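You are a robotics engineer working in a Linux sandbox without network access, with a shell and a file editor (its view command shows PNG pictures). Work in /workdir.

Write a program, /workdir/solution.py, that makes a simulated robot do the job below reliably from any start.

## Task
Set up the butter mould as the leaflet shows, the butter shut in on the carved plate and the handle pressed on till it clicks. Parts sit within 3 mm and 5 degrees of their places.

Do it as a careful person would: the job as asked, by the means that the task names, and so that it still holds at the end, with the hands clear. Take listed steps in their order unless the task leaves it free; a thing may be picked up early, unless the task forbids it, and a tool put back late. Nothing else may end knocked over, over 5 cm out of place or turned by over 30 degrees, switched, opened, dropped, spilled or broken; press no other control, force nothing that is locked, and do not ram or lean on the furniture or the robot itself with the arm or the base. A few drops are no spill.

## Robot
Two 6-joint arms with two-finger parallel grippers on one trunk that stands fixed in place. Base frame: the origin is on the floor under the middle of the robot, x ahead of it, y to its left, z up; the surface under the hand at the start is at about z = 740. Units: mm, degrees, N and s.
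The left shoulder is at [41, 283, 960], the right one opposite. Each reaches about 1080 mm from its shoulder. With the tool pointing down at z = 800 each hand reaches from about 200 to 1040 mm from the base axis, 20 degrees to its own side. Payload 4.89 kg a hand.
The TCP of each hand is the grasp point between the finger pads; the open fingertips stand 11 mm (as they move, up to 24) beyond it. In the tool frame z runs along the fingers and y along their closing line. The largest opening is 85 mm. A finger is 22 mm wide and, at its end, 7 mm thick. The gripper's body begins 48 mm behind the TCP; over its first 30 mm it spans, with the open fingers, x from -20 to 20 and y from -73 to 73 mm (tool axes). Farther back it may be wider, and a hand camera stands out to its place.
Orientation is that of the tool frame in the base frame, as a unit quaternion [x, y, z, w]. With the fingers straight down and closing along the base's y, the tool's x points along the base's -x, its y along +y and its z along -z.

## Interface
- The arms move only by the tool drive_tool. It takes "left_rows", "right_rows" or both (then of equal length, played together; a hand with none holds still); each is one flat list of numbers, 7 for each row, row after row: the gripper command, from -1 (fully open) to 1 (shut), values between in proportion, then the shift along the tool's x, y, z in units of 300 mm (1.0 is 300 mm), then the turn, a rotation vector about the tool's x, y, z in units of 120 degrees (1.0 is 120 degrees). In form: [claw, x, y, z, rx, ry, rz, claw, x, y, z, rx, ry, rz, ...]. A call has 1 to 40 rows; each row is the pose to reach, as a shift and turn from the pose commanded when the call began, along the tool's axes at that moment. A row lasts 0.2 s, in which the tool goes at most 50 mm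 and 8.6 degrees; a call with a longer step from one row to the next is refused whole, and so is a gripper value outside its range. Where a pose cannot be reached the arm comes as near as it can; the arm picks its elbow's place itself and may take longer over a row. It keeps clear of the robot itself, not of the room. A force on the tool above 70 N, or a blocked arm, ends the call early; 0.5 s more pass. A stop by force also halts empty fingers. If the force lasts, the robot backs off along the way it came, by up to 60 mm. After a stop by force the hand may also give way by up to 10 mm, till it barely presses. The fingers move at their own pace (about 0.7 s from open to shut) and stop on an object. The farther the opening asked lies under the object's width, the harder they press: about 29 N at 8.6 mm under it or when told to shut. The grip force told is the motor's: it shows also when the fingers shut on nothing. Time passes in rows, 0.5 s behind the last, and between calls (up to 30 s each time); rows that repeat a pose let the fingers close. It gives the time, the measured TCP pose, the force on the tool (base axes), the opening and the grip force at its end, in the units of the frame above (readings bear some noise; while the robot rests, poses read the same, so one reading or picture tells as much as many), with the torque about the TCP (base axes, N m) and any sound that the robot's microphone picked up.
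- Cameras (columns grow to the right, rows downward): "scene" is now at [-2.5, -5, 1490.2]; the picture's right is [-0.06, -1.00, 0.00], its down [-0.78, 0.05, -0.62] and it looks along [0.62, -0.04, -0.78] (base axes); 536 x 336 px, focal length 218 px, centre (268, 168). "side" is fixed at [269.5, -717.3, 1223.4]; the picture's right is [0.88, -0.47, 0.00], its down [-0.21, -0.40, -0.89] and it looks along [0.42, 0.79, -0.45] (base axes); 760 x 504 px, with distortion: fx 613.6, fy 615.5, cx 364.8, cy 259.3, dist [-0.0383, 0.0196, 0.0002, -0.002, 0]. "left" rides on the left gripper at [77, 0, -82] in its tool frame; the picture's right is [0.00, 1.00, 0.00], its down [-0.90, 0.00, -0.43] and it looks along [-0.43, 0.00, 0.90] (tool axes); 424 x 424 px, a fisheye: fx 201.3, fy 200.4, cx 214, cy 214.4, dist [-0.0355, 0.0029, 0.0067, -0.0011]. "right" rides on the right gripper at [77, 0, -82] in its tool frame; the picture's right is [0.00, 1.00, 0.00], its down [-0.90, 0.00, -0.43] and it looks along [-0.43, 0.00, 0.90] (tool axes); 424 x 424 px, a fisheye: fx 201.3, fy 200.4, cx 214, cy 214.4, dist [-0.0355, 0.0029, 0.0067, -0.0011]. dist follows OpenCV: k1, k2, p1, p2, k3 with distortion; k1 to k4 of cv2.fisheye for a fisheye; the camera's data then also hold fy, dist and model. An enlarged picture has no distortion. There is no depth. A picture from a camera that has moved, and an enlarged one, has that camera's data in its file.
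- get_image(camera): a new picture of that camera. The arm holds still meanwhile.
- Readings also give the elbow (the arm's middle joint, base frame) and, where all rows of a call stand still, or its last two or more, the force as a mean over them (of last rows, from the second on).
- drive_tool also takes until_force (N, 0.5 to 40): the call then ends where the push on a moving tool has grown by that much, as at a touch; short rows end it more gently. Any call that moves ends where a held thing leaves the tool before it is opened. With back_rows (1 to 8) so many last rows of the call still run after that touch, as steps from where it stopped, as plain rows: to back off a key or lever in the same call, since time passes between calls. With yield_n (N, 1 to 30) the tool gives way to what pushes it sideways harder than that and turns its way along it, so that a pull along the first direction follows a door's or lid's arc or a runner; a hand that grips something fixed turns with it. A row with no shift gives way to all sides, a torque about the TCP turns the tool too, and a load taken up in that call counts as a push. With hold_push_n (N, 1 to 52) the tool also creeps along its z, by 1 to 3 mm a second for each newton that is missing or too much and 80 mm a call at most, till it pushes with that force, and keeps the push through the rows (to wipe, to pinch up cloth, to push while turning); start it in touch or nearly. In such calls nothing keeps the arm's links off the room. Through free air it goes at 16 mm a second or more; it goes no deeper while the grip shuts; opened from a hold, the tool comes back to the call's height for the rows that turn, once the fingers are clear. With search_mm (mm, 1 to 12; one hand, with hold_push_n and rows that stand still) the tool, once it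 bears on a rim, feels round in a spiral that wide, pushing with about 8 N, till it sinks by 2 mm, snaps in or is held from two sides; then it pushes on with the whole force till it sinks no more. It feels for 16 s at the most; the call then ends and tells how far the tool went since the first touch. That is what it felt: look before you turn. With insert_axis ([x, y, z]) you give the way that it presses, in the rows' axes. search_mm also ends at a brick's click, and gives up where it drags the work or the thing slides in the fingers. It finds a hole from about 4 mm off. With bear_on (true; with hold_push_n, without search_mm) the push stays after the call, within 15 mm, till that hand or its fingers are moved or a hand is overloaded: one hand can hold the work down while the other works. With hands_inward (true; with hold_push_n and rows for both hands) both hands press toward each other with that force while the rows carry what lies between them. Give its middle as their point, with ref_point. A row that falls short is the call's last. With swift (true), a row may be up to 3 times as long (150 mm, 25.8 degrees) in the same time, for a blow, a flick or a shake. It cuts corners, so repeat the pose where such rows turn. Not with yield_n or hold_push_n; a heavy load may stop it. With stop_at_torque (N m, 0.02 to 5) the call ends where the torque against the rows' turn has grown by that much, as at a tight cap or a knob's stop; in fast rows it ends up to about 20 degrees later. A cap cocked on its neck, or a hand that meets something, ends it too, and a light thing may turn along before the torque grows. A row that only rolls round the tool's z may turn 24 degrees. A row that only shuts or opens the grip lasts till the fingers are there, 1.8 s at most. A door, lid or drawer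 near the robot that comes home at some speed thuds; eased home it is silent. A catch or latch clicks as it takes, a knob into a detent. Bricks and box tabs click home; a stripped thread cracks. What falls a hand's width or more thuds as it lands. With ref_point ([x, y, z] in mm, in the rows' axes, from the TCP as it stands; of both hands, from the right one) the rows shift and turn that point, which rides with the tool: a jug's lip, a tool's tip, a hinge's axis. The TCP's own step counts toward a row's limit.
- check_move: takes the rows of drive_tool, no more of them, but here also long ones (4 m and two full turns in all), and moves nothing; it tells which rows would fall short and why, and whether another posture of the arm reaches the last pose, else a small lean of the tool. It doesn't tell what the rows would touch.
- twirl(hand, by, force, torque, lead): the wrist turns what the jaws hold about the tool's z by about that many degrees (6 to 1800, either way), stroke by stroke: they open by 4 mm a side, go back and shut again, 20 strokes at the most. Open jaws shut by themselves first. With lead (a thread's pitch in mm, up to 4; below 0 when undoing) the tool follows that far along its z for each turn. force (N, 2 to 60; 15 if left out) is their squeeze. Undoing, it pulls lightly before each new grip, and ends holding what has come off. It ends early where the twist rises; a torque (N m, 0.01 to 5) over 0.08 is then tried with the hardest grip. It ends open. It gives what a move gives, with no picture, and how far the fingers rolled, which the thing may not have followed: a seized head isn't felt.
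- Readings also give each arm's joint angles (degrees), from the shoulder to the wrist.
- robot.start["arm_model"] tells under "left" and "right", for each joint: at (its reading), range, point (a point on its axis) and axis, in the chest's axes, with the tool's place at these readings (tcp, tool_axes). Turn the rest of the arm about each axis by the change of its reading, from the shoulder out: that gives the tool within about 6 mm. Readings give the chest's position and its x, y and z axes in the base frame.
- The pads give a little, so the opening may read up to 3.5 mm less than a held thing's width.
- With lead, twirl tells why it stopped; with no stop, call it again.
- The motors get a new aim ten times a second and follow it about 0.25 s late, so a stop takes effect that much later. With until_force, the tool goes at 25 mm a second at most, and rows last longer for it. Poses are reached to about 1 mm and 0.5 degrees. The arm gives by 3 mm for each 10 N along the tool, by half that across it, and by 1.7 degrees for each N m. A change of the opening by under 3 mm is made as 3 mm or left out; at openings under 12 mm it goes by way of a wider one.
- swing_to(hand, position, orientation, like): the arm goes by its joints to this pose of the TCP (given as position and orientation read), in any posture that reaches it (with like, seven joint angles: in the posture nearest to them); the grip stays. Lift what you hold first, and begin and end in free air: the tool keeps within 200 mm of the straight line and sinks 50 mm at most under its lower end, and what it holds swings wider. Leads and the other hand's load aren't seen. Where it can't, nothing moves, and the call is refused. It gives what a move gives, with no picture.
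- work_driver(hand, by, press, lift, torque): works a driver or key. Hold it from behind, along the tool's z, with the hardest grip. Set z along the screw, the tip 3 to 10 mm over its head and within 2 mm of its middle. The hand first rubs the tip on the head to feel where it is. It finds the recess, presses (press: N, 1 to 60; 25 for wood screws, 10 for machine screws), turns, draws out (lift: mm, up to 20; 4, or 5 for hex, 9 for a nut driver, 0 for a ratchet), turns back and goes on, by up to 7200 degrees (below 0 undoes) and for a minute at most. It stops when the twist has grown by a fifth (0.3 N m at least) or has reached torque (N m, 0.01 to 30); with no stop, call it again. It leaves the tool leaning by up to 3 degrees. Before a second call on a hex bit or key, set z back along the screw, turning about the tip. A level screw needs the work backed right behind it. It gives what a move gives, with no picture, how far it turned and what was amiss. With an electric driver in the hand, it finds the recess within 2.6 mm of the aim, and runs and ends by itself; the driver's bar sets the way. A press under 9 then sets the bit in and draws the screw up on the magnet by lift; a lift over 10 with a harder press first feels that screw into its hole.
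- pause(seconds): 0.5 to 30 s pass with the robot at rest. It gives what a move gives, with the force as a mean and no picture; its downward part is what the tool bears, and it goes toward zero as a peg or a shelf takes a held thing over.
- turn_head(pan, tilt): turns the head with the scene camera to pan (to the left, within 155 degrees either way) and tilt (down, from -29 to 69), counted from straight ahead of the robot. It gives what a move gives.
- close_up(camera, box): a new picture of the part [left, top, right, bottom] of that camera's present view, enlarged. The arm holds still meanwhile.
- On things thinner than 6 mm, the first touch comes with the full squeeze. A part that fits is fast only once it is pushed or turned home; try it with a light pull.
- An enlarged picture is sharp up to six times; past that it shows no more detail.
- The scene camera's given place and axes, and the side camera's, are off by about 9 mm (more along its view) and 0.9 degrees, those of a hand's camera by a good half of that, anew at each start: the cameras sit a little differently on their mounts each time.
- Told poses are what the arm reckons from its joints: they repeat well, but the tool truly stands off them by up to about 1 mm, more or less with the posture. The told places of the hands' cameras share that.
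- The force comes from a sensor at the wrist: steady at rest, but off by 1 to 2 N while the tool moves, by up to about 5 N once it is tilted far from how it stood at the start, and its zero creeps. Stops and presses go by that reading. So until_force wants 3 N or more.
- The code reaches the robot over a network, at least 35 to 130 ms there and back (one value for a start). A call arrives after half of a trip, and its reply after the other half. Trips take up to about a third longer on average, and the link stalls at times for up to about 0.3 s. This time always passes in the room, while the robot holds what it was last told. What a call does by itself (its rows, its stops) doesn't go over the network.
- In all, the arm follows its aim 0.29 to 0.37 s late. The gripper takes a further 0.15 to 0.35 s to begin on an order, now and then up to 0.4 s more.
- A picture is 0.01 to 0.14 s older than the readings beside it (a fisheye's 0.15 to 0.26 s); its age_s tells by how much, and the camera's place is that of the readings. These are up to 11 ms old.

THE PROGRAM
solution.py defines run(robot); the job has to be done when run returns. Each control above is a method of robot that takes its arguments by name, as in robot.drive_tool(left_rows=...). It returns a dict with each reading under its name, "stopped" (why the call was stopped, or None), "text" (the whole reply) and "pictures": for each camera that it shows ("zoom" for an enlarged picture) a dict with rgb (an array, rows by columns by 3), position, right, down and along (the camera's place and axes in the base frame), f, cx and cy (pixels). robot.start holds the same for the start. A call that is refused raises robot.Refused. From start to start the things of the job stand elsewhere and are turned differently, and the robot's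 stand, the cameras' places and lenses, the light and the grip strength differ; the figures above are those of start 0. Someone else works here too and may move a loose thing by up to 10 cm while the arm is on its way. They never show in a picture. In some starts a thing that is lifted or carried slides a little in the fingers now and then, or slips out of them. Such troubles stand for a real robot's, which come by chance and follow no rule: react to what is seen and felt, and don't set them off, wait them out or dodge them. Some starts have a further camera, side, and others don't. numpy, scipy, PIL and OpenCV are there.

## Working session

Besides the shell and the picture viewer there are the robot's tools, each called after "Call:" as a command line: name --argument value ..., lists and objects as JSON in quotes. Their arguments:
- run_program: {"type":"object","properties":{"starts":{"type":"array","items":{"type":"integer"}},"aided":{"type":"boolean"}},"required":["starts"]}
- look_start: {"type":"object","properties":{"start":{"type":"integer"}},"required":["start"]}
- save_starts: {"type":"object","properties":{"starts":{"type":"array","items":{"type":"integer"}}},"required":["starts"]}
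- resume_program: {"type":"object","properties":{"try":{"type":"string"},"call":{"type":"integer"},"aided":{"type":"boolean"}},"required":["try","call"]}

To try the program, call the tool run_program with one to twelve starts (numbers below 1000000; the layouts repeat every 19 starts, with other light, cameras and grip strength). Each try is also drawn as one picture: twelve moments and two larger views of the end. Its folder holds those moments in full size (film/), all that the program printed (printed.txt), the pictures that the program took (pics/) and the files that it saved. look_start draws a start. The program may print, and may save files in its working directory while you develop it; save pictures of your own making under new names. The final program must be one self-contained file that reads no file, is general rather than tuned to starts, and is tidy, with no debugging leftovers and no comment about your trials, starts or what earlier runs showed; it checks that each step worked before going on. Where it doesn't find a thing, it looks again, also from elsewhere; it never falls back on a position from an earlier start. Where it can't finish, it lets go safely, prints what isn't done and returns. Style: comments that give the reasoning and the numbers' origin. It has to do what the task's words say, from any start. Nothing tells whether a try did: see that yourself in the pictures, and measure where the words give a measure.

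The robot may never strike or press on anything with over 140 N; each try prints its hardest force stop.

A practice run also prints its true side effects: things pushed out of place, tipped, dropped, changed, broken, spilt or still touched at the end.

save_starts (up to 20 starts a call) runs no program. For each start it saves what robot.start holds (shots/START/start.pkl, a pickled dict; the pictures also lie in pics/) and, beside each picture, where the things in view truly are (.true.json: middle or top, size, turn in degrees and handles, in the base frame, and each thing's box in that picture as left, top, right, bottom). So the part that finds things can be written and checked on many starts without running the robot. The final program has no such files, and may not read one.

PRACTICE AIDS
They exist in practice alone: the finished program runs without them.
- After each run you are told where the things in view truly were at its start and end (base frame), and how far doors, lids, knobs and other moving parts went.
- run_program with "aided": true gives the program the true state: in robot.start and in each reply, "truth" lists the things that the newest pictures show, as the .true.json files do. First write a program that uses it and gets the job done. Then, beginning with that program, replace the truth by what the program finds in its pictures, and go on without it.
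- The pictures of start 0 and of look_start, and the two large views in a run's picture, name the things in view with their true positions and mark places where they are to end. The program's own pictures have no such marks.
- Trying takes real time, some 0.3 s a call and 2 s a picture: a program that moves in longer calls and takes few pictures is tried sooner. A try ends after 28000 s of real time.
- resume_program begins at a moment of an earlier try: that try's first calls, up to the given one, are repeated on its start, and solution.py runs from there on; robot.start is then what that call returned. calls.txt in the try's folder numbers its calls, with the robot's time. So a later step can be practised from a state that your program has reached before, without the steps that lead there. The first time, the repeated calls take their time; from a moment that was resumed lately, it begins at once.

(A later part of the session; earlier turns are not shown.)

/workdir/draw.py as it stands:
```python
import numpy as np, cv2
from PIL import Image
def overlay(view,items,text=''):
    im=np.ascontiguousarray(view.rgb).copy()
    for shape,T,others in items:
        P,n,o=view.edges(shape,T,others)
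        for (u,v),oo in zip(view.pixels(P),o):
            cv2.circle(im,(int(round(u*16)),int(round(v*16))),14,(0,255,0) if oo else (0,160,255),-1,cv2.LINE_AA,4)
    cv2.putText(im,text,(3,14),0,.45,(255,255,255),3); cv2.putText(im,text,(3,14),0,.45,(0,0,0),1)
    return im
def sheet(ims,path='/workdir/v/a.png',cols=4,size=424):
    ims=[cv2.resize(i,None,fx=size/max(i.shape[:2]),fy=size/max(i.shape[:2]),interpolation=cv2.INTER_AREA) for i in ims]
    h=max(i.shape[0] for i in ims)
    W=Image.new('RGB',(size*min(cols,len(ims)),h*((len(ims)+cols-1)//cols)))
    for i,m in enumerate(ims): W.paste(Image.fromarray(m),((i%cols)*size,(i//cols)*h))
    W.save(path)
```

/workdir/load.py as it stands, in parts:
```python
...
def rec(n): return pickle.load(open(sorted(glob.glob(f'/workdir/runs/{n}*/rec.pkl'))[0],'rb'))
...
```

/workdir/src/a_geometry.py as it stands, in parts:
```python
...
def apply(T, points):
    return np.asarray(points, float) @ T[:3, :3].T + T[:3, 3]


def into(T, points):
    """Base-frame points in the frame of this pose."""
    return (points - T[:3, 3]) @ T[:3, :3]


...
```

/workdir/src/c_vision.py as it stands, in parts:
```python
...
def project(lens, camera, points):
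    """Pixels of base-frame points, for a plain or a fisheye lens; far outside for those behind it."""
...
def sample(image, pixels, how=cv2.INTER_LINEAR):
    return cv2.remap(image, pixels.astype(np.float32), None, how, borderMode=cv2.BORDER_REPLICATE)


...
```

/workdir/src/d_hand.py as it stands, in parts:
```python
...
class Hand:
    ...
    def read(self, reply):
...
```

```bash
cd /workdir; cat > t56.py <<'EOF'
exec(open('load.py').read())
for d in sorted(glob.glob('runs/03[4-9]_*')+glob.glob('runs/04[017]_*')+glob.glob('runs/058_*'))[int(sys.argv[1])::2]:
    try: r=rec(d[5:]+'/../'+d[5:])
    except Exception as e: continue
    st=[m for m in r['marks'] if m['tag']=='state']
    if not st: continue
    S=st[0]['slab']; res={}
    for m in r['marks']:
        if 'camera' in m and m['white'] is not None and m['call']<120:
            p=r['log'][m['call']-1][2]['pictures']['zoom']; e=into(S,m['camera'][:3,3]); f=(np.abs(e[:2])-(62.5,90))/(e[2]+26)
            for i in (0,1):
                if f[i]>0.2:
                    q=np.zeros((9,3)); q[:,i]=np.sign(e[i])*(62.5,90)[i]; q[:,1-i]=np.linspace(-50,50,9); q[:,2]=-8
                    px=project(p,m['camera'],apply(S,q))
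                    if (px>3).all() and (px<np.array(p['rgb'].shape[1::-1])-3).all():
                        res.setdefault(('-+'[int(e[i]>0)]+'xy'[i]),[]).append(np.median(sample(p['rgb'],px[None])[0][:,2])/m['white'][2])
    print(d[5:],' '.join('%s %.2f(%d)'%(k,np.median(v),len(v)) for k,v in sorted(res.items())),flush=True)
EOF
(timeout 570 python3 t56.py 0 > /tmp/a.txt 2>&1 & timeout 570 python3 t56.py 1 > /tmp/b.txt 2>&1; wait); cat /tmp/a.txt /tmp/b.txt | sort
```

```text
034_start24 +y 0.27(4) -x 1.05(6) -y 0.44(2)
034_start51 +y 0.27(4) -x 0.98(6) -y 0.34(2)
034_start56 +y 0.28(4) -x 1.00(6) -y 0.46(2)
034_start59 +y 0.33(4) -x 1.10(6) -y 0.37(2)
034_start6 +y 0.27(8) -x 0.89(8) -y 0.39(2)
034_start62 +y 0.26(4) -x 0.93(6) -y 0.40(2)
035_start70 +y 0.27(8) -x 1.02(5) -y 0.33(2)
035_start71 +y 0.30(6) -x 1.07(5) -y 0.41(3)
035_start72 +x 0.51(1) +y 0.28(6) -x 0.83(6) -y 0.30(4)
035_start73 +y 0.29(7) -x 1.03(5) -y 0.33(3)
035_start74 +y 0.29(8) -x 0.98(5) -y 0.30(3)
035_start76 +y 0.30(6) -x 1.00(5) -y 0.32(3)
036_start70 +y 0.27(11) -x 1.03(6) -y 0.32(2)
036_start72 +y 0.27(7) -x 0.83(5) -y 0.30(3)
036_start73 +y 0.26(9) -x 1.03(5) -y 0.33(3)
036_start77 +y 0.29(7) -x 1.01(5) -y 0.38(2)
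036_start78 +y 0.25(6) -x 1.03(6) -y 0.34(4)
036_start79 +y 0.29(6) -x 1.02(5) -y 0.37(4)
037_start80 +y 0.25(4) -x 0.82(5) -y 0.35(5)
037_start82 +y 0.26(6) -x 0.99(4) -y 0.38(4)
037_start83 +x 0.29(2) +y 0.27(4) -x 0.90(5) -y 0.36(3)
037_start84 +y 0.31(5) -x 1.02(5) -y 0.38(4)
037_start85 +y 0.28(4) -x 1.00(7) -y 0.33(4)
037_start87 +y 0.28(5) -x 0.98(5) -y 0.42(3)
038_start81 +y 0.26(4) -x 0.93(6) -y 0.42(2)
038_start83 +x 0.30(1) +y 0.28(4) -x 0.88(6) -y 0.35(2)
038_start84 +y 0.30(6) -x 1.02(6) -y 0.40(2)
038_start89 +y 0.29(4) -x 1.03(6) -y 0.32(2)
038_start90 +y 0.26(10) -x 0.94(5) -y 0.34(2)
038_start94 +y 0.27(5) -x 0.99(6) -y 0.40(2)
039_start100 +y 0.27(4) -x 1.05(6) -y 0.41(6)
039_start103 +y 0.29(8) -x 1.03(6) -y 0.37(2)
039_start109 +y 0.28(8) -x 1.00(6) -y 0.37(2)
039_start113 +y 0.32(4) -x 0.95(4) -y 0.47(4)
039_start97 +y 0.26(6) -x 0.90(6) -y 0.31(2)
039_start98 +y 0.26(8) -x 0.87(6) -y 0.34(2)
040_start0 +y 0.30(6) -x 0.97(6) -y 0.35(3)
040_start50 +y 0.26(4) -x 0.90(5) -y 0.36(4)
040_start53 +y 0.26(11) -x 0.94(7) -y 0.30(2)
040_start68 +y 0.28(6) -x 0.85(6) -y 0.35(2)
041_start104 +y 0.27(6) -x 1.09(4) -y 0.37(3)
041_start106 +y 0.29(4) -x 0.92(6) -y 0.39(2)
041_start108 +y 0.27(4) -x 1.01(6) -y 0.32(2)
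041_start116 +y 0.28(4) -x 0.98(4) -y 0.36(4)
041_start97 +y 0.28(4) -x 0.90(6) -y 0.31(2)
041_start99 +y 0.27(6) -x 0.88(6) -y 0.34(2)
047_start1001 +y 0.28(8) -x 0.99(6) -y 0.33(2)
047_start1002 +y 0.26(8) -x 0.95(6) -y 0.37(2)
047_start1004 +y 0.31(9) -x 0.94(4) -y 0.41(3)
047_start1005 +y 0.30(4) -x 1.00(6) -y 0.29(2)
047_start1006 +y 0.29(4) -x 1.09(6) -y 0.42(2)
058_start1003 +y 0.27(8) -x 0.91(6) -y 0.29(2)
058_start2021 +x 0.28(1) +y 0.28(4) -x 0.99(6) -y 0.33(2)
058_start2079 +y 0.27(8) -x 0.99(6) -y 0.37(2)
058_start2104 +y 0.28(6) -x 1.10(6) -y 0.43(2)
058_start2154 +x 0.25(1) +y 0.34(7) -x 0.94(4) -y 0.35(2)
058_start2187 +y 0.26(3) -x 0.99(6) -y 0.29(5)
```

```bash
cd /workdir && ls && wc -l src/*.py && cat build.py
```

```text
__pycache__
build.py
cal_left_cam.pkl
cal_left_tool.pkl
cal_right_cam.pkl
cal_right_tool.pkl
calls.py
chk.py
dev.py
devrun.py
draw.py
e1.py
ed.py
exp1.py
exp10.py
exp11.py
exp12.py
exp13.py
exp14.py
exp2.py
exp3.py
exp4.py
exp5.py
exp6.py
exp7.py
exp8.py
exp9.py
harness.py
load.py
pics
runs
shots
solution.py
src
src_v1
src_v2
src_v3
src_v4
src_v5
src_v6
src_v7
src_v8
src_v9
start0
t1.py
t10.py
t11.py
t12.py
t13.py
t14.py
t15.py
t16.py
t17.py
t18.py
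t19.py
t2.py
t20.py
t21.py
t22.py
t23.py
t24.py
t25.py
t26.py
t27.py
t28.py
t29.py
t3.py
t30.py
t31.py
t32.py
t33.py
t34.py
t35.py
t36.py
t37.py
t38.py
t39.py
t4.py
t40.py
t41.py
t42.py
t43.py
t44.py
t45.py
t46.py
t47.py
t48.py
t49.py
t5.py
t50.py
t51.py
t52.py
t53.py
t54.py
t55.py
t56.py
t6.py
t7.py
t8.py
t9.py
v
vis0.py
  245 src/a_geometry.py
  132 src/b_things.py
  429 src/c_vision.py
  199 src/d_hand.py
  268 src/e_plan.py
  286 src/f_job.py
  294 src/g_work.py
 1853 total
import sys,glob
extra=sys.argv[1:]
s=''.join(open(f).read() for f in sorted(glob.glob('/workdir/src/*.py')))
if extra: s+="\nimport sys; sys.path.insert(0,'/workdir')\n"+''.join(open(f).read() for f in extra)
open('/workdir/solution.py','w').write(s)
```

```bash
cd /workdir && cat src/a_geometry.py src/b_things.py
```

```text
"""Sets up the butter mould as its leaflet shows: the carved plate, two long sides, two short ends, the butter,
the presser, and the handle, which is pressed on till it clicks.

Every thing has an edge model, which is fitted to pictures of the hands' cameras. The slab comes first, and also
serves to find how these cameras sit on their mounts. Each part is then looked at, taken, seen in the fingers,
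lowered by sight and touch, and looked at again in its seat. One that has been moved or has slipped out is
sought anew, and turned over or pushed free if need be. Units are mm, degrees and N."""

import copy
import itertools
from contextlib import suppress
from dataclasses import dataclass
from functools import cache, cached_property

import cv2
import numpy as np
from scipy.spatial import ConvexHull, cKDTree
from scipy.spatial.transform import Rotation

# ---------------------------------------------------------------- poses (4 x 4, mm)

X, Y, Z = np.eye(3)
DOWN = np.diag([-1.0, 1.0, -1.0])        # fingers down, closing along y, camera toward the robot
inv = np.linalg.inv


def turn(axis, degrees):
    return Rotation.from_rotvec(np.radians(degrees) * np.asarray(axis, float)).as_matrix()


def pose(p=(0, 0, 0), R=np.eye(3)):
    T = np.eye(4)
    T[:3, :3], T[:3, 3] = R, p
    return T


def twist(x):
    """The pose for a shift (mm) and a rotation vector (radians)."""
    return pose(x[:3], Rotation.from_rotvec(x[3:]).as_matrix())


def untwist(T):
    return np.r_[T[:3, 3], Rotation.from_matrix(T[:3, :3]).as_rotvec()]


def moved(T, shift):
    return pose(shift) @ T


def backed(tool, distance):
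    return tool @ pose((0, 0, -distance))


def apply(T, points):
    return np.asarray(points, float) @ T[:3, :3].T + T[:3, 3]


def into(T, points):
    """Base-frame points in the frame of this pose."""
    return (points - T[:3, 3]) @ T[:3, :3]


def unit(v):
    return v / (np.linalg.norm(v, axis=-1, keepdims=True) + 1e-12)


def dot(a, b):
    return np.einsum("...i,...i", a, b)


def angle(a, b):
    return np.degrees(np.arccos(np.clip(unit(a) @ unit(b), -1, 1)))


def apart(A, B):
    """Distance (mm) and angle (degrees) between two poses."""
    x = untwist(inv(A) @ B)
    return np.linalg.norm(x[:3]), np.degrees(np.linalg.norm(x[3:]))


def swing(a, b):
    """The least rotation that takes direction a to direction b."""
    axis = np.cross(a, b)
    if np.linalg.norm(axis) < 1e-9:
        axis = np.cross(a, X if abs(a[0]) < 0.9 else Y)
    return turn(unit(axis), angle(a, b))


def tool_down(yaw=0.0, pitch=0.0):
    """Tool axes; a negative pitch leans the hand away from its camera, which then rides on top."""
    return turn(Z, yaw) @ DOWN @ turn(Y, -pitch)


def lean_and_yaw(R):
    """Splits tool axes into a lean from the vertical (rotation vector) and a yaw (degrees)."""
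    lean = swing(-Z, R[:, 2])
    flat = lean.T @ R @ DOWN
    return Rotation.from_matrix(lean).as_rotvec(), np.degrees(np.arctan2(flat[1, 0], flat[0, 0]))


def yaw_of(tool):
    return lean_and_yaw(tool[:3, :3])[1]


def line(start, goal, step=45.0, degrees=8.0):
    """Tool poses along a straight line. The yaw never wraps, which keeps the wrist off its stops."""
    (lean0, yaw0), (lean1, yaw1) = lean_and_yaw(start[:3, :3]), lean_and_yaw(goal[:3, :3])
    shift = goal[:3, 3] - start[:3, 3]
    turning = np.degrees(np.linalg.norm(lean1 - lean0)) + abs(yaw1 - yaw0)
    count = int(np.ceil(max(np.linalg.norm(shift) / step, turning / degrees, 1)))
    return [pose(start[:3, 3] + t * shift, Rotation.from_rotvec(lean0 + t * (lean1 - lean0)).as_matrix()
                 @ tool_down(yaw0 + t * (yaw1 - yaw0))) for t in np.arange(1, count + 1) / count]


def grid(*axes):
    return np.stack(np.meshgrid(*axes, indexing="ij"), -1).reshape(-1, len(axes))


# ---------------------------------------------------------------- shapes

def block(low, high):
    """A convex solid as outward normals and offsets."""
    return np.vstack([np.eye(3), -np.eye(3)]), np.r_[high, np.negative(low)].astype(float)


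def wire(low, high, spacing=7.0):
    """Points along the twelve edges of a block."""
    runs = [np.linspace(a, b, int((b - a) / spacing) + 2) for a, b in zip(low, high)]
    return np.vstack([grid(*(run if i == axis else run[[0, -1]] for i, run in enumerate(runs)))
                      for axis in range(3)])


class Shape:
    """A thing's edges, as samples to look for in pictures, and the convex solids that it fills."""

    def __init__(self, spacing=4.0):
        self.samples = np.zeros((0, 14))     # point, direction, both faces' normals, rounding, smooth
        self.solids, self.lengths, self.spacing = [], [], spacing

    @property
    def points(self):
        return self.samples[:, :3]

    @cached_property
    def core(self):
        """A lattice of points well inside the thing."""
        low, high = self.points.min(0), self.points.max(0)
        lattice = grid(*(np.linspace(a + 3, b - 3, int((b - a) / 6) + 2) for a, b in zip(low, high)))
        return lattice[depth_in([(self, np.eye(4))], lattice) > 2]

    @cached_property
    def hull(self):
        return self.points[ConvexHull(self.points).vertices]

    def around(self, T, margin):
        """The corners of a box about the thing, larger by this margin."""
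        return apply(T, grid(*zip(self.points.min(0) - margin, self.points.max(0) + margin)))

    def edge(self, a, b, n1, n2, rounding=0.0, smooth=False):
        a, b = np.array(a, float), np.array(b, float)
        # A wall seen edge-on is placed by its short cross edges alone, so these get more samples.
        length = np.linalg.norm(b - a)
        count = max(5 if length > 9 else 1, round(length / (2.5 if smooth else self.spacing)))
        rows = [np.r_[a + (b - a) * (i + 1) / (count + 1), unit(b - a), n1, n2, rounding, smooth]
                for i in range(count)]
        self.samples = np.vstack([self.samples, rows])
        self.lengths += [length / count] * count

    def prism(self, outline, width, rounding):
        """Edges of an anticlockwise outline in x and z, drawn out to this width along y."""
        corners = np.array([(x, 0, z) for x, z in outline], float)
        normals = unit(np.cross(Y, np.roll(corners, -1, 0) - corners))
        half = Y * width / 2
        for i, a in enumerate(corners):
            b = corners[(i + 1) % len(corners)]
            for side in (-1, 1):
                self.edge(a + side * half, b + side * half, normals[i], side * Y, rounding)
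            square = np.cross(normals[i - 1], normals[i])[1] < -0.9       # hollows and chamfers are sharp
            self.edge(a - half, a + half, normals[i - 1], normals[i], rounding * square)
        return self

    def box(self, length, width, foot, top, rounding):
        x = length / 2
        self.solids.append(block((-x, -width / 2, foot), (x, width / 2, top)))
        return self.prism([(-x, foot), (x, foot), (x, top), (-x, top)], width, rounding)

    def lathe(self, profile, sides=40):
        """A turned body about z from its (radius, z) profile, listed from the foot up."""
        profile = np.array(profile, float)
        steps = np.diff(profile, axis=0)
        slopes = np.vstack([(0, -1), unit(np.c_[steps[:, 1], -steps[:, 0]]), (0, 1)])
        spokes = [turn(Z, a)[:, 0] for a in np.arange(2 * sides) * 180 / sides]

        def at(pair, k):
            return pair[0] * spokes[k % (2 * sides)] + pair[1] * Z

        for i, ring in enumerate(profile):
            for k in range(0, 2 * sides, 2):
                if slopes[i][0] * slopes[i + 1][1] > slopes[i][1] * slopes[i + 1][0]:
                    self.edge(at(ring, k - 1), at(ring, k + 1), at(slopes[i], k), at(slopes[i + 1], k))
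                if i:
                    self.edge(at(profile[i - 1], k), at(ring, k), at(slopes[i], k - 1),
                              at(slopes[i], k + 1), smooth=True)
            if i and steps[i - 1][1] > 0:
                normals = np.array([at(slopes[i], k) for k in range(0, 2 * sides, 4)] + [Z, -Z])
                self.solids.append((normals, np.r_[np.full(sides // 2, slopes[i] @ ring),
                                                   ring[1], -profile[i - 1][1]]))
        return self


def wall(length, height, slot_at, slots_up):
    """A 10 mm board with two chamfered slots, 11 mm wide and 28 mm deep, in its top or bottom edge."""
    x, z = length / 2, height / 2
    a, b, floor, c = slot_at + 5.5, slot_at - 5.5, z - 28, 1.5
    half = np.array([(x, -z), (x, z), (a + c, z), (a, z - c), (a, floor), (b, floor), (b, z - c), (b - c, z)])
    outline = np.vstack([half, half[::-1] * (-1, 1)])
    sign = 1 if slots_up else -1
    shape = Shape().prism(sign * outline, 10, 0.8)
    for x0, x1, z0, z1 in ((-x, x, -z, floor), (-x, -a, floor, z), (-b, b, floor, z), (a, x, floor, z)):
        z0, z1 = sorted((sign * z0, sign * z1))
        shape.solids.append(block((x0, -5, z0), (x1, 5, z1)))
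    return shape


def depth_in(things, points):
    """How deep each point lies in any of these (shape, pose) things; outside it is negative."""
    depth = np.full(len(points), -1e3)
    for shape, T in things:
        local = into(T, points).T
        for normals, offsets in shape.solids:
            depth = np.maximum(depth, (offsets[:, None] - normals @ local).min(0))
    return depth


def hidden(things, points, eye, grow):
    """Which points these (shape, pose) things, grown by so many mm, hide from the eye."""
    result = np.zeros(len(points), bool)
    for shape, T in things:
        start = into(T, points).T
        ray = into(T, eye)[:, None] - start
        for normals, offsets in shape.solids:
            rate = normals @ ray + 1e-9
            cross = (offsets[:, None] + grow - normals @ start) / rate
            result |= np.where(rate < 0, cross, 0).max(0) < np.where(rate > 0, cross, 1).min(0)
    return result


# ---------------------------------------------------------------- the things, by their measured sizes

def tip_reach(gap):
    """How far the fingertips stand beyond the TCP; measured by touching a flat top."""
    return np.interp(gap, (0, 25, 38, 46, 60, 85), (24, 23.8, 22.5, 21.6, 18.8, 10.8))


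@cache
def gripper(gap, camera=True):
    """The hand in its own frame, a little oversize: fingertips, linkages, body, wrist and camera."""
    tip, half = tip_reach(gap), gap / 2
    span = 64 + 9 * gap / 85
    blocks = [((-20, -12, -78), (20, 12, -56))]
    blocks += [((-x, -y, -200), (x, y, -78)) for x, y in ((52, 22), (42, 42), (22, 52))]
    for side in (-1, 1):
        for x, inner, outer, z0, z1 in ((11, half, half + 8, tip - 14, tip),
                                        (11, half, half + 14, tip - 38, tip - 14),
                                        (19, max(half - 6, min(half, 10)), min(half + 38, span), -48, tip - 36),
                                        (20, 12, span, -78, -48)):
            y0, y1 = sorted((side * inner, side * outer))
            blocks.append(((-x, y0, z0), (x, y1, z1)))
    if camera:
        blocks.append(((40, -25, -135), (102, 25, -74)))
    shape = Shape()
    shape.solids = [block(*corners) for corners in blocks]
    shape.samples = np.vstack([wire(*corners) for corners in blocks])
    return shape


def butter(width):
    return Shape().box(89, width, -17, 17, 2.8)


def cuts(*corners):
    """These blocks and their mirror images across x = 0."""
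    shape = Shape()
    shape.solids = [(normals * (side, 1, 1), offsets)
                    for normals, offsets in itertools.starmap(block, corners) for side in (-1, 1)]
    return shape


# The slab's frame is the middle of its top, with the grooves along y and x away from the robot.
SLAB = Shape().box(125, 180, -26, 0, 0)
BOARD_Z, TABLE_Z = -26, -38
PLATE = Shape().box(90, 46, -1, 9, 0.8).box(60, 24, -9, -1, 0.8)
SIDE = wall(150, 68, 51, True)
END = wall(104, 56, 29, False)
BUTTER = butter(45)
PRESSER = Shape().box(90, 46, -19, 3, 1.5).lathe([(6, 3), (6, 17.5), (4.5, 19)], 20)
HANDLE = Shape().lathe([(13, -21), (13, -3), (19, 4), (19, 15), (12, 21)])


@dataclass(frozen=True)
class Grip:
    """A pair of faces to hold a part by. The closing axis is its y, turned about x and then about z."""
    width: int
    about_x: int = 0
    about_z: int = 0
    middle: int = 0      # the place of the faces' middle along that axis


class Kind:
    """A kind of part. Its frame: x along its length, y across it, z up as it sits in the mould.

    colour: ranges of log(red / green), log(blue / green) and log(green), against the slab's white.
    rests: for each way that it can lie on a flat top, the direction in its frame that then points up.
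    entry: how far above its seat it first meets the mould; fall: how far above it may be let go."""

    def __init__(self, name, shape, colour, rests, grips=(), entry=0, fall=0):
        self.name, self.shape, self.colour, self.rests = name, shape, colour, rests
        self.grips, self.entry, self.fall = grips, entry, fall
        self.soft, self.round = shape is BUTTER, shape is HANDLE
        # The rotations that leave it as it was; a round part's in steps.
        spins = [turn(Z, a) for a in range(0, 360, 15 if self.round else 180)]
        self.likenesses = spins + [R @ turn(X, 180) for R in spins if self.soft]

    def degrees(self, A, B):
        """The angle between two poses of it, as far as it shows."""
        if self.round:
            return angle(A[:3, 2], B[:3, 2])
        cosine = max(np.trace(A[:3, :3].T @ B[:3, :3] @ R) - 1 for R in self.likenesses) / 2
        return np.degrees(np.arccos(np.clip(cosine, -1, 1)))

    def alike(self, A, B, distance, degrees):
        return np.linalg.norm((A - B)[:3, 3]) < distance and self.degrees(A, B) < degrees


WHITE = ((-0.12, 0.12), (-0.15, 0.15), (-0.5, 0.5))
BEECH = ((0.15, 0.33), (-0.58, -0.28), (-1.3, -0.1))
CHERRY = ((0.3, 0.55), (-0.7, -0.28), (-1.8, -0.4))
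YELLOW = ((0.0, 0.12), (-0.75, -0.35), (-0.7, 0.3))

MARBLE_SLAB = Kind("slab", SLAB, WHITE, [Z])
CARVED_PLATE = Kind("carved plate", PLATE, CHERRY, [Z, -Z, X, Y],
                    [Grip(46), Grip(10, 90, middle=4), Grip(18, 90)], entry=8)
LONG_SIDE = Kind("long side", SIDE, BEECH, [Z, -Z, X, Y], [Grip(10), Grip(68, 90)], entry=12)
SHORT_END = Kind("short end", END, CHERRY, [Z, -Z, X, Y], [Grip(10), Grip(56, 90)], entry=56)
# The fingers don't fit between the walls, so butter and presser slide the last bit down between them.
# Where the butter lies tilted, with an edge in the air, it can also be taken across its diagonal.
BUTTER_PAT = Kind("butter", BUTTER, YELLOW, [Z, X, Y],
                  [Grip(45), Grip(34, 90), Grip(53, 37), Grip(53, -37)], entry=46, fall=29)
# Overturned, the presser leans on its peg and a long or a short edge. The peg can be gripped from any side,
# which helps where the hand has no room across the presser.
MOULD_PRESSER = Kind("presser", PRESSER, BEECH, [Z, X, Y, turn(X, 136)[2], turn(Y, 157)[2]],
                     [Grip(46), Grip(22, 90, middle=-8), *(Grip(12, about_z=a) for a in (0, 45, 90, 135))],
                     entry=12, fall=4)
# On its side the handle lies on the rims of its foot and its head, 14 degrees off the level.
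PRESSER_HANDLE = Kind("handle", HANDLE, CHERRY, [Z, -Z, turn(Y, 76)[2]], [Grip(38), Grip(26)], entry=16)

# The leaflet's steps in its order, with each part's seat in the slab's frame.
ALONG = turn(Z, 90)
STEPS = [(CARVED_PLATE, pose((0, 0, 1), ALONG)),
         (LONG_SIDE, pose((29, 0, 22), ALONG)), (LONG_SIDE, pose((-29, 0, 22), ALONG)),
         (SHORT_END, pose((0, -51, 28))), (SHORT_END, pose((0, 51, 28))),
         (BUTTER_PAT, pose((0, 0, 27), ALONG)),
         (MOULD_PRESSER, pose((0, 0, 63), ALONG)),
         (PRESSER_HANDLE, pose((0, 0, 87)))]

# What stands about the mould and is only to be kept clear of. Each has its frame on the table top.
TABLE = Shape(500).box(3000, 3000, -50, 0, 0)
BOARD = Shape(8).box(300, 600, 0, 12, 0)
COUNTER = Shape(8).box(608, 608, 0, 164, 0)
LEAFLET = Shape(8).prism([(0, 0), (182, 0), (182, 260)], 420, 0)
LEAFLET.solids = [(np.array([unit(np.array([-260, 0, 182])), X, Y, -Y, -Z]), np.array([0, 182, 210, 210, 0]))]
# In the board's frame: its two racks, and in their slots the walls in the order of the steps.
RACKS = {Shape().box(108, 172, 12, 24, 0): pose((-60, 200, 0)), Shape().box(108, 126, 12, 24, 0): pose((65, 200, 0))}
# The grooves and the pocket in the slab, and the slots in the racks.
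HOLLOWS = {SLAB: cuts(((22, -77, -12), (36, 77, 9)), ((0, -32, -8), (14, 32, 9))),
           **{rack: cuts(((23, -half, 12), (37, half, 33))) for rack, half in zip(RACKS, (78, 55))}}
SLOTS = [pose((x, 200, 12 + z), ALONG) for x, z in ((-30, 34), (-90, 34), (35, 28), (95, 28))]
```

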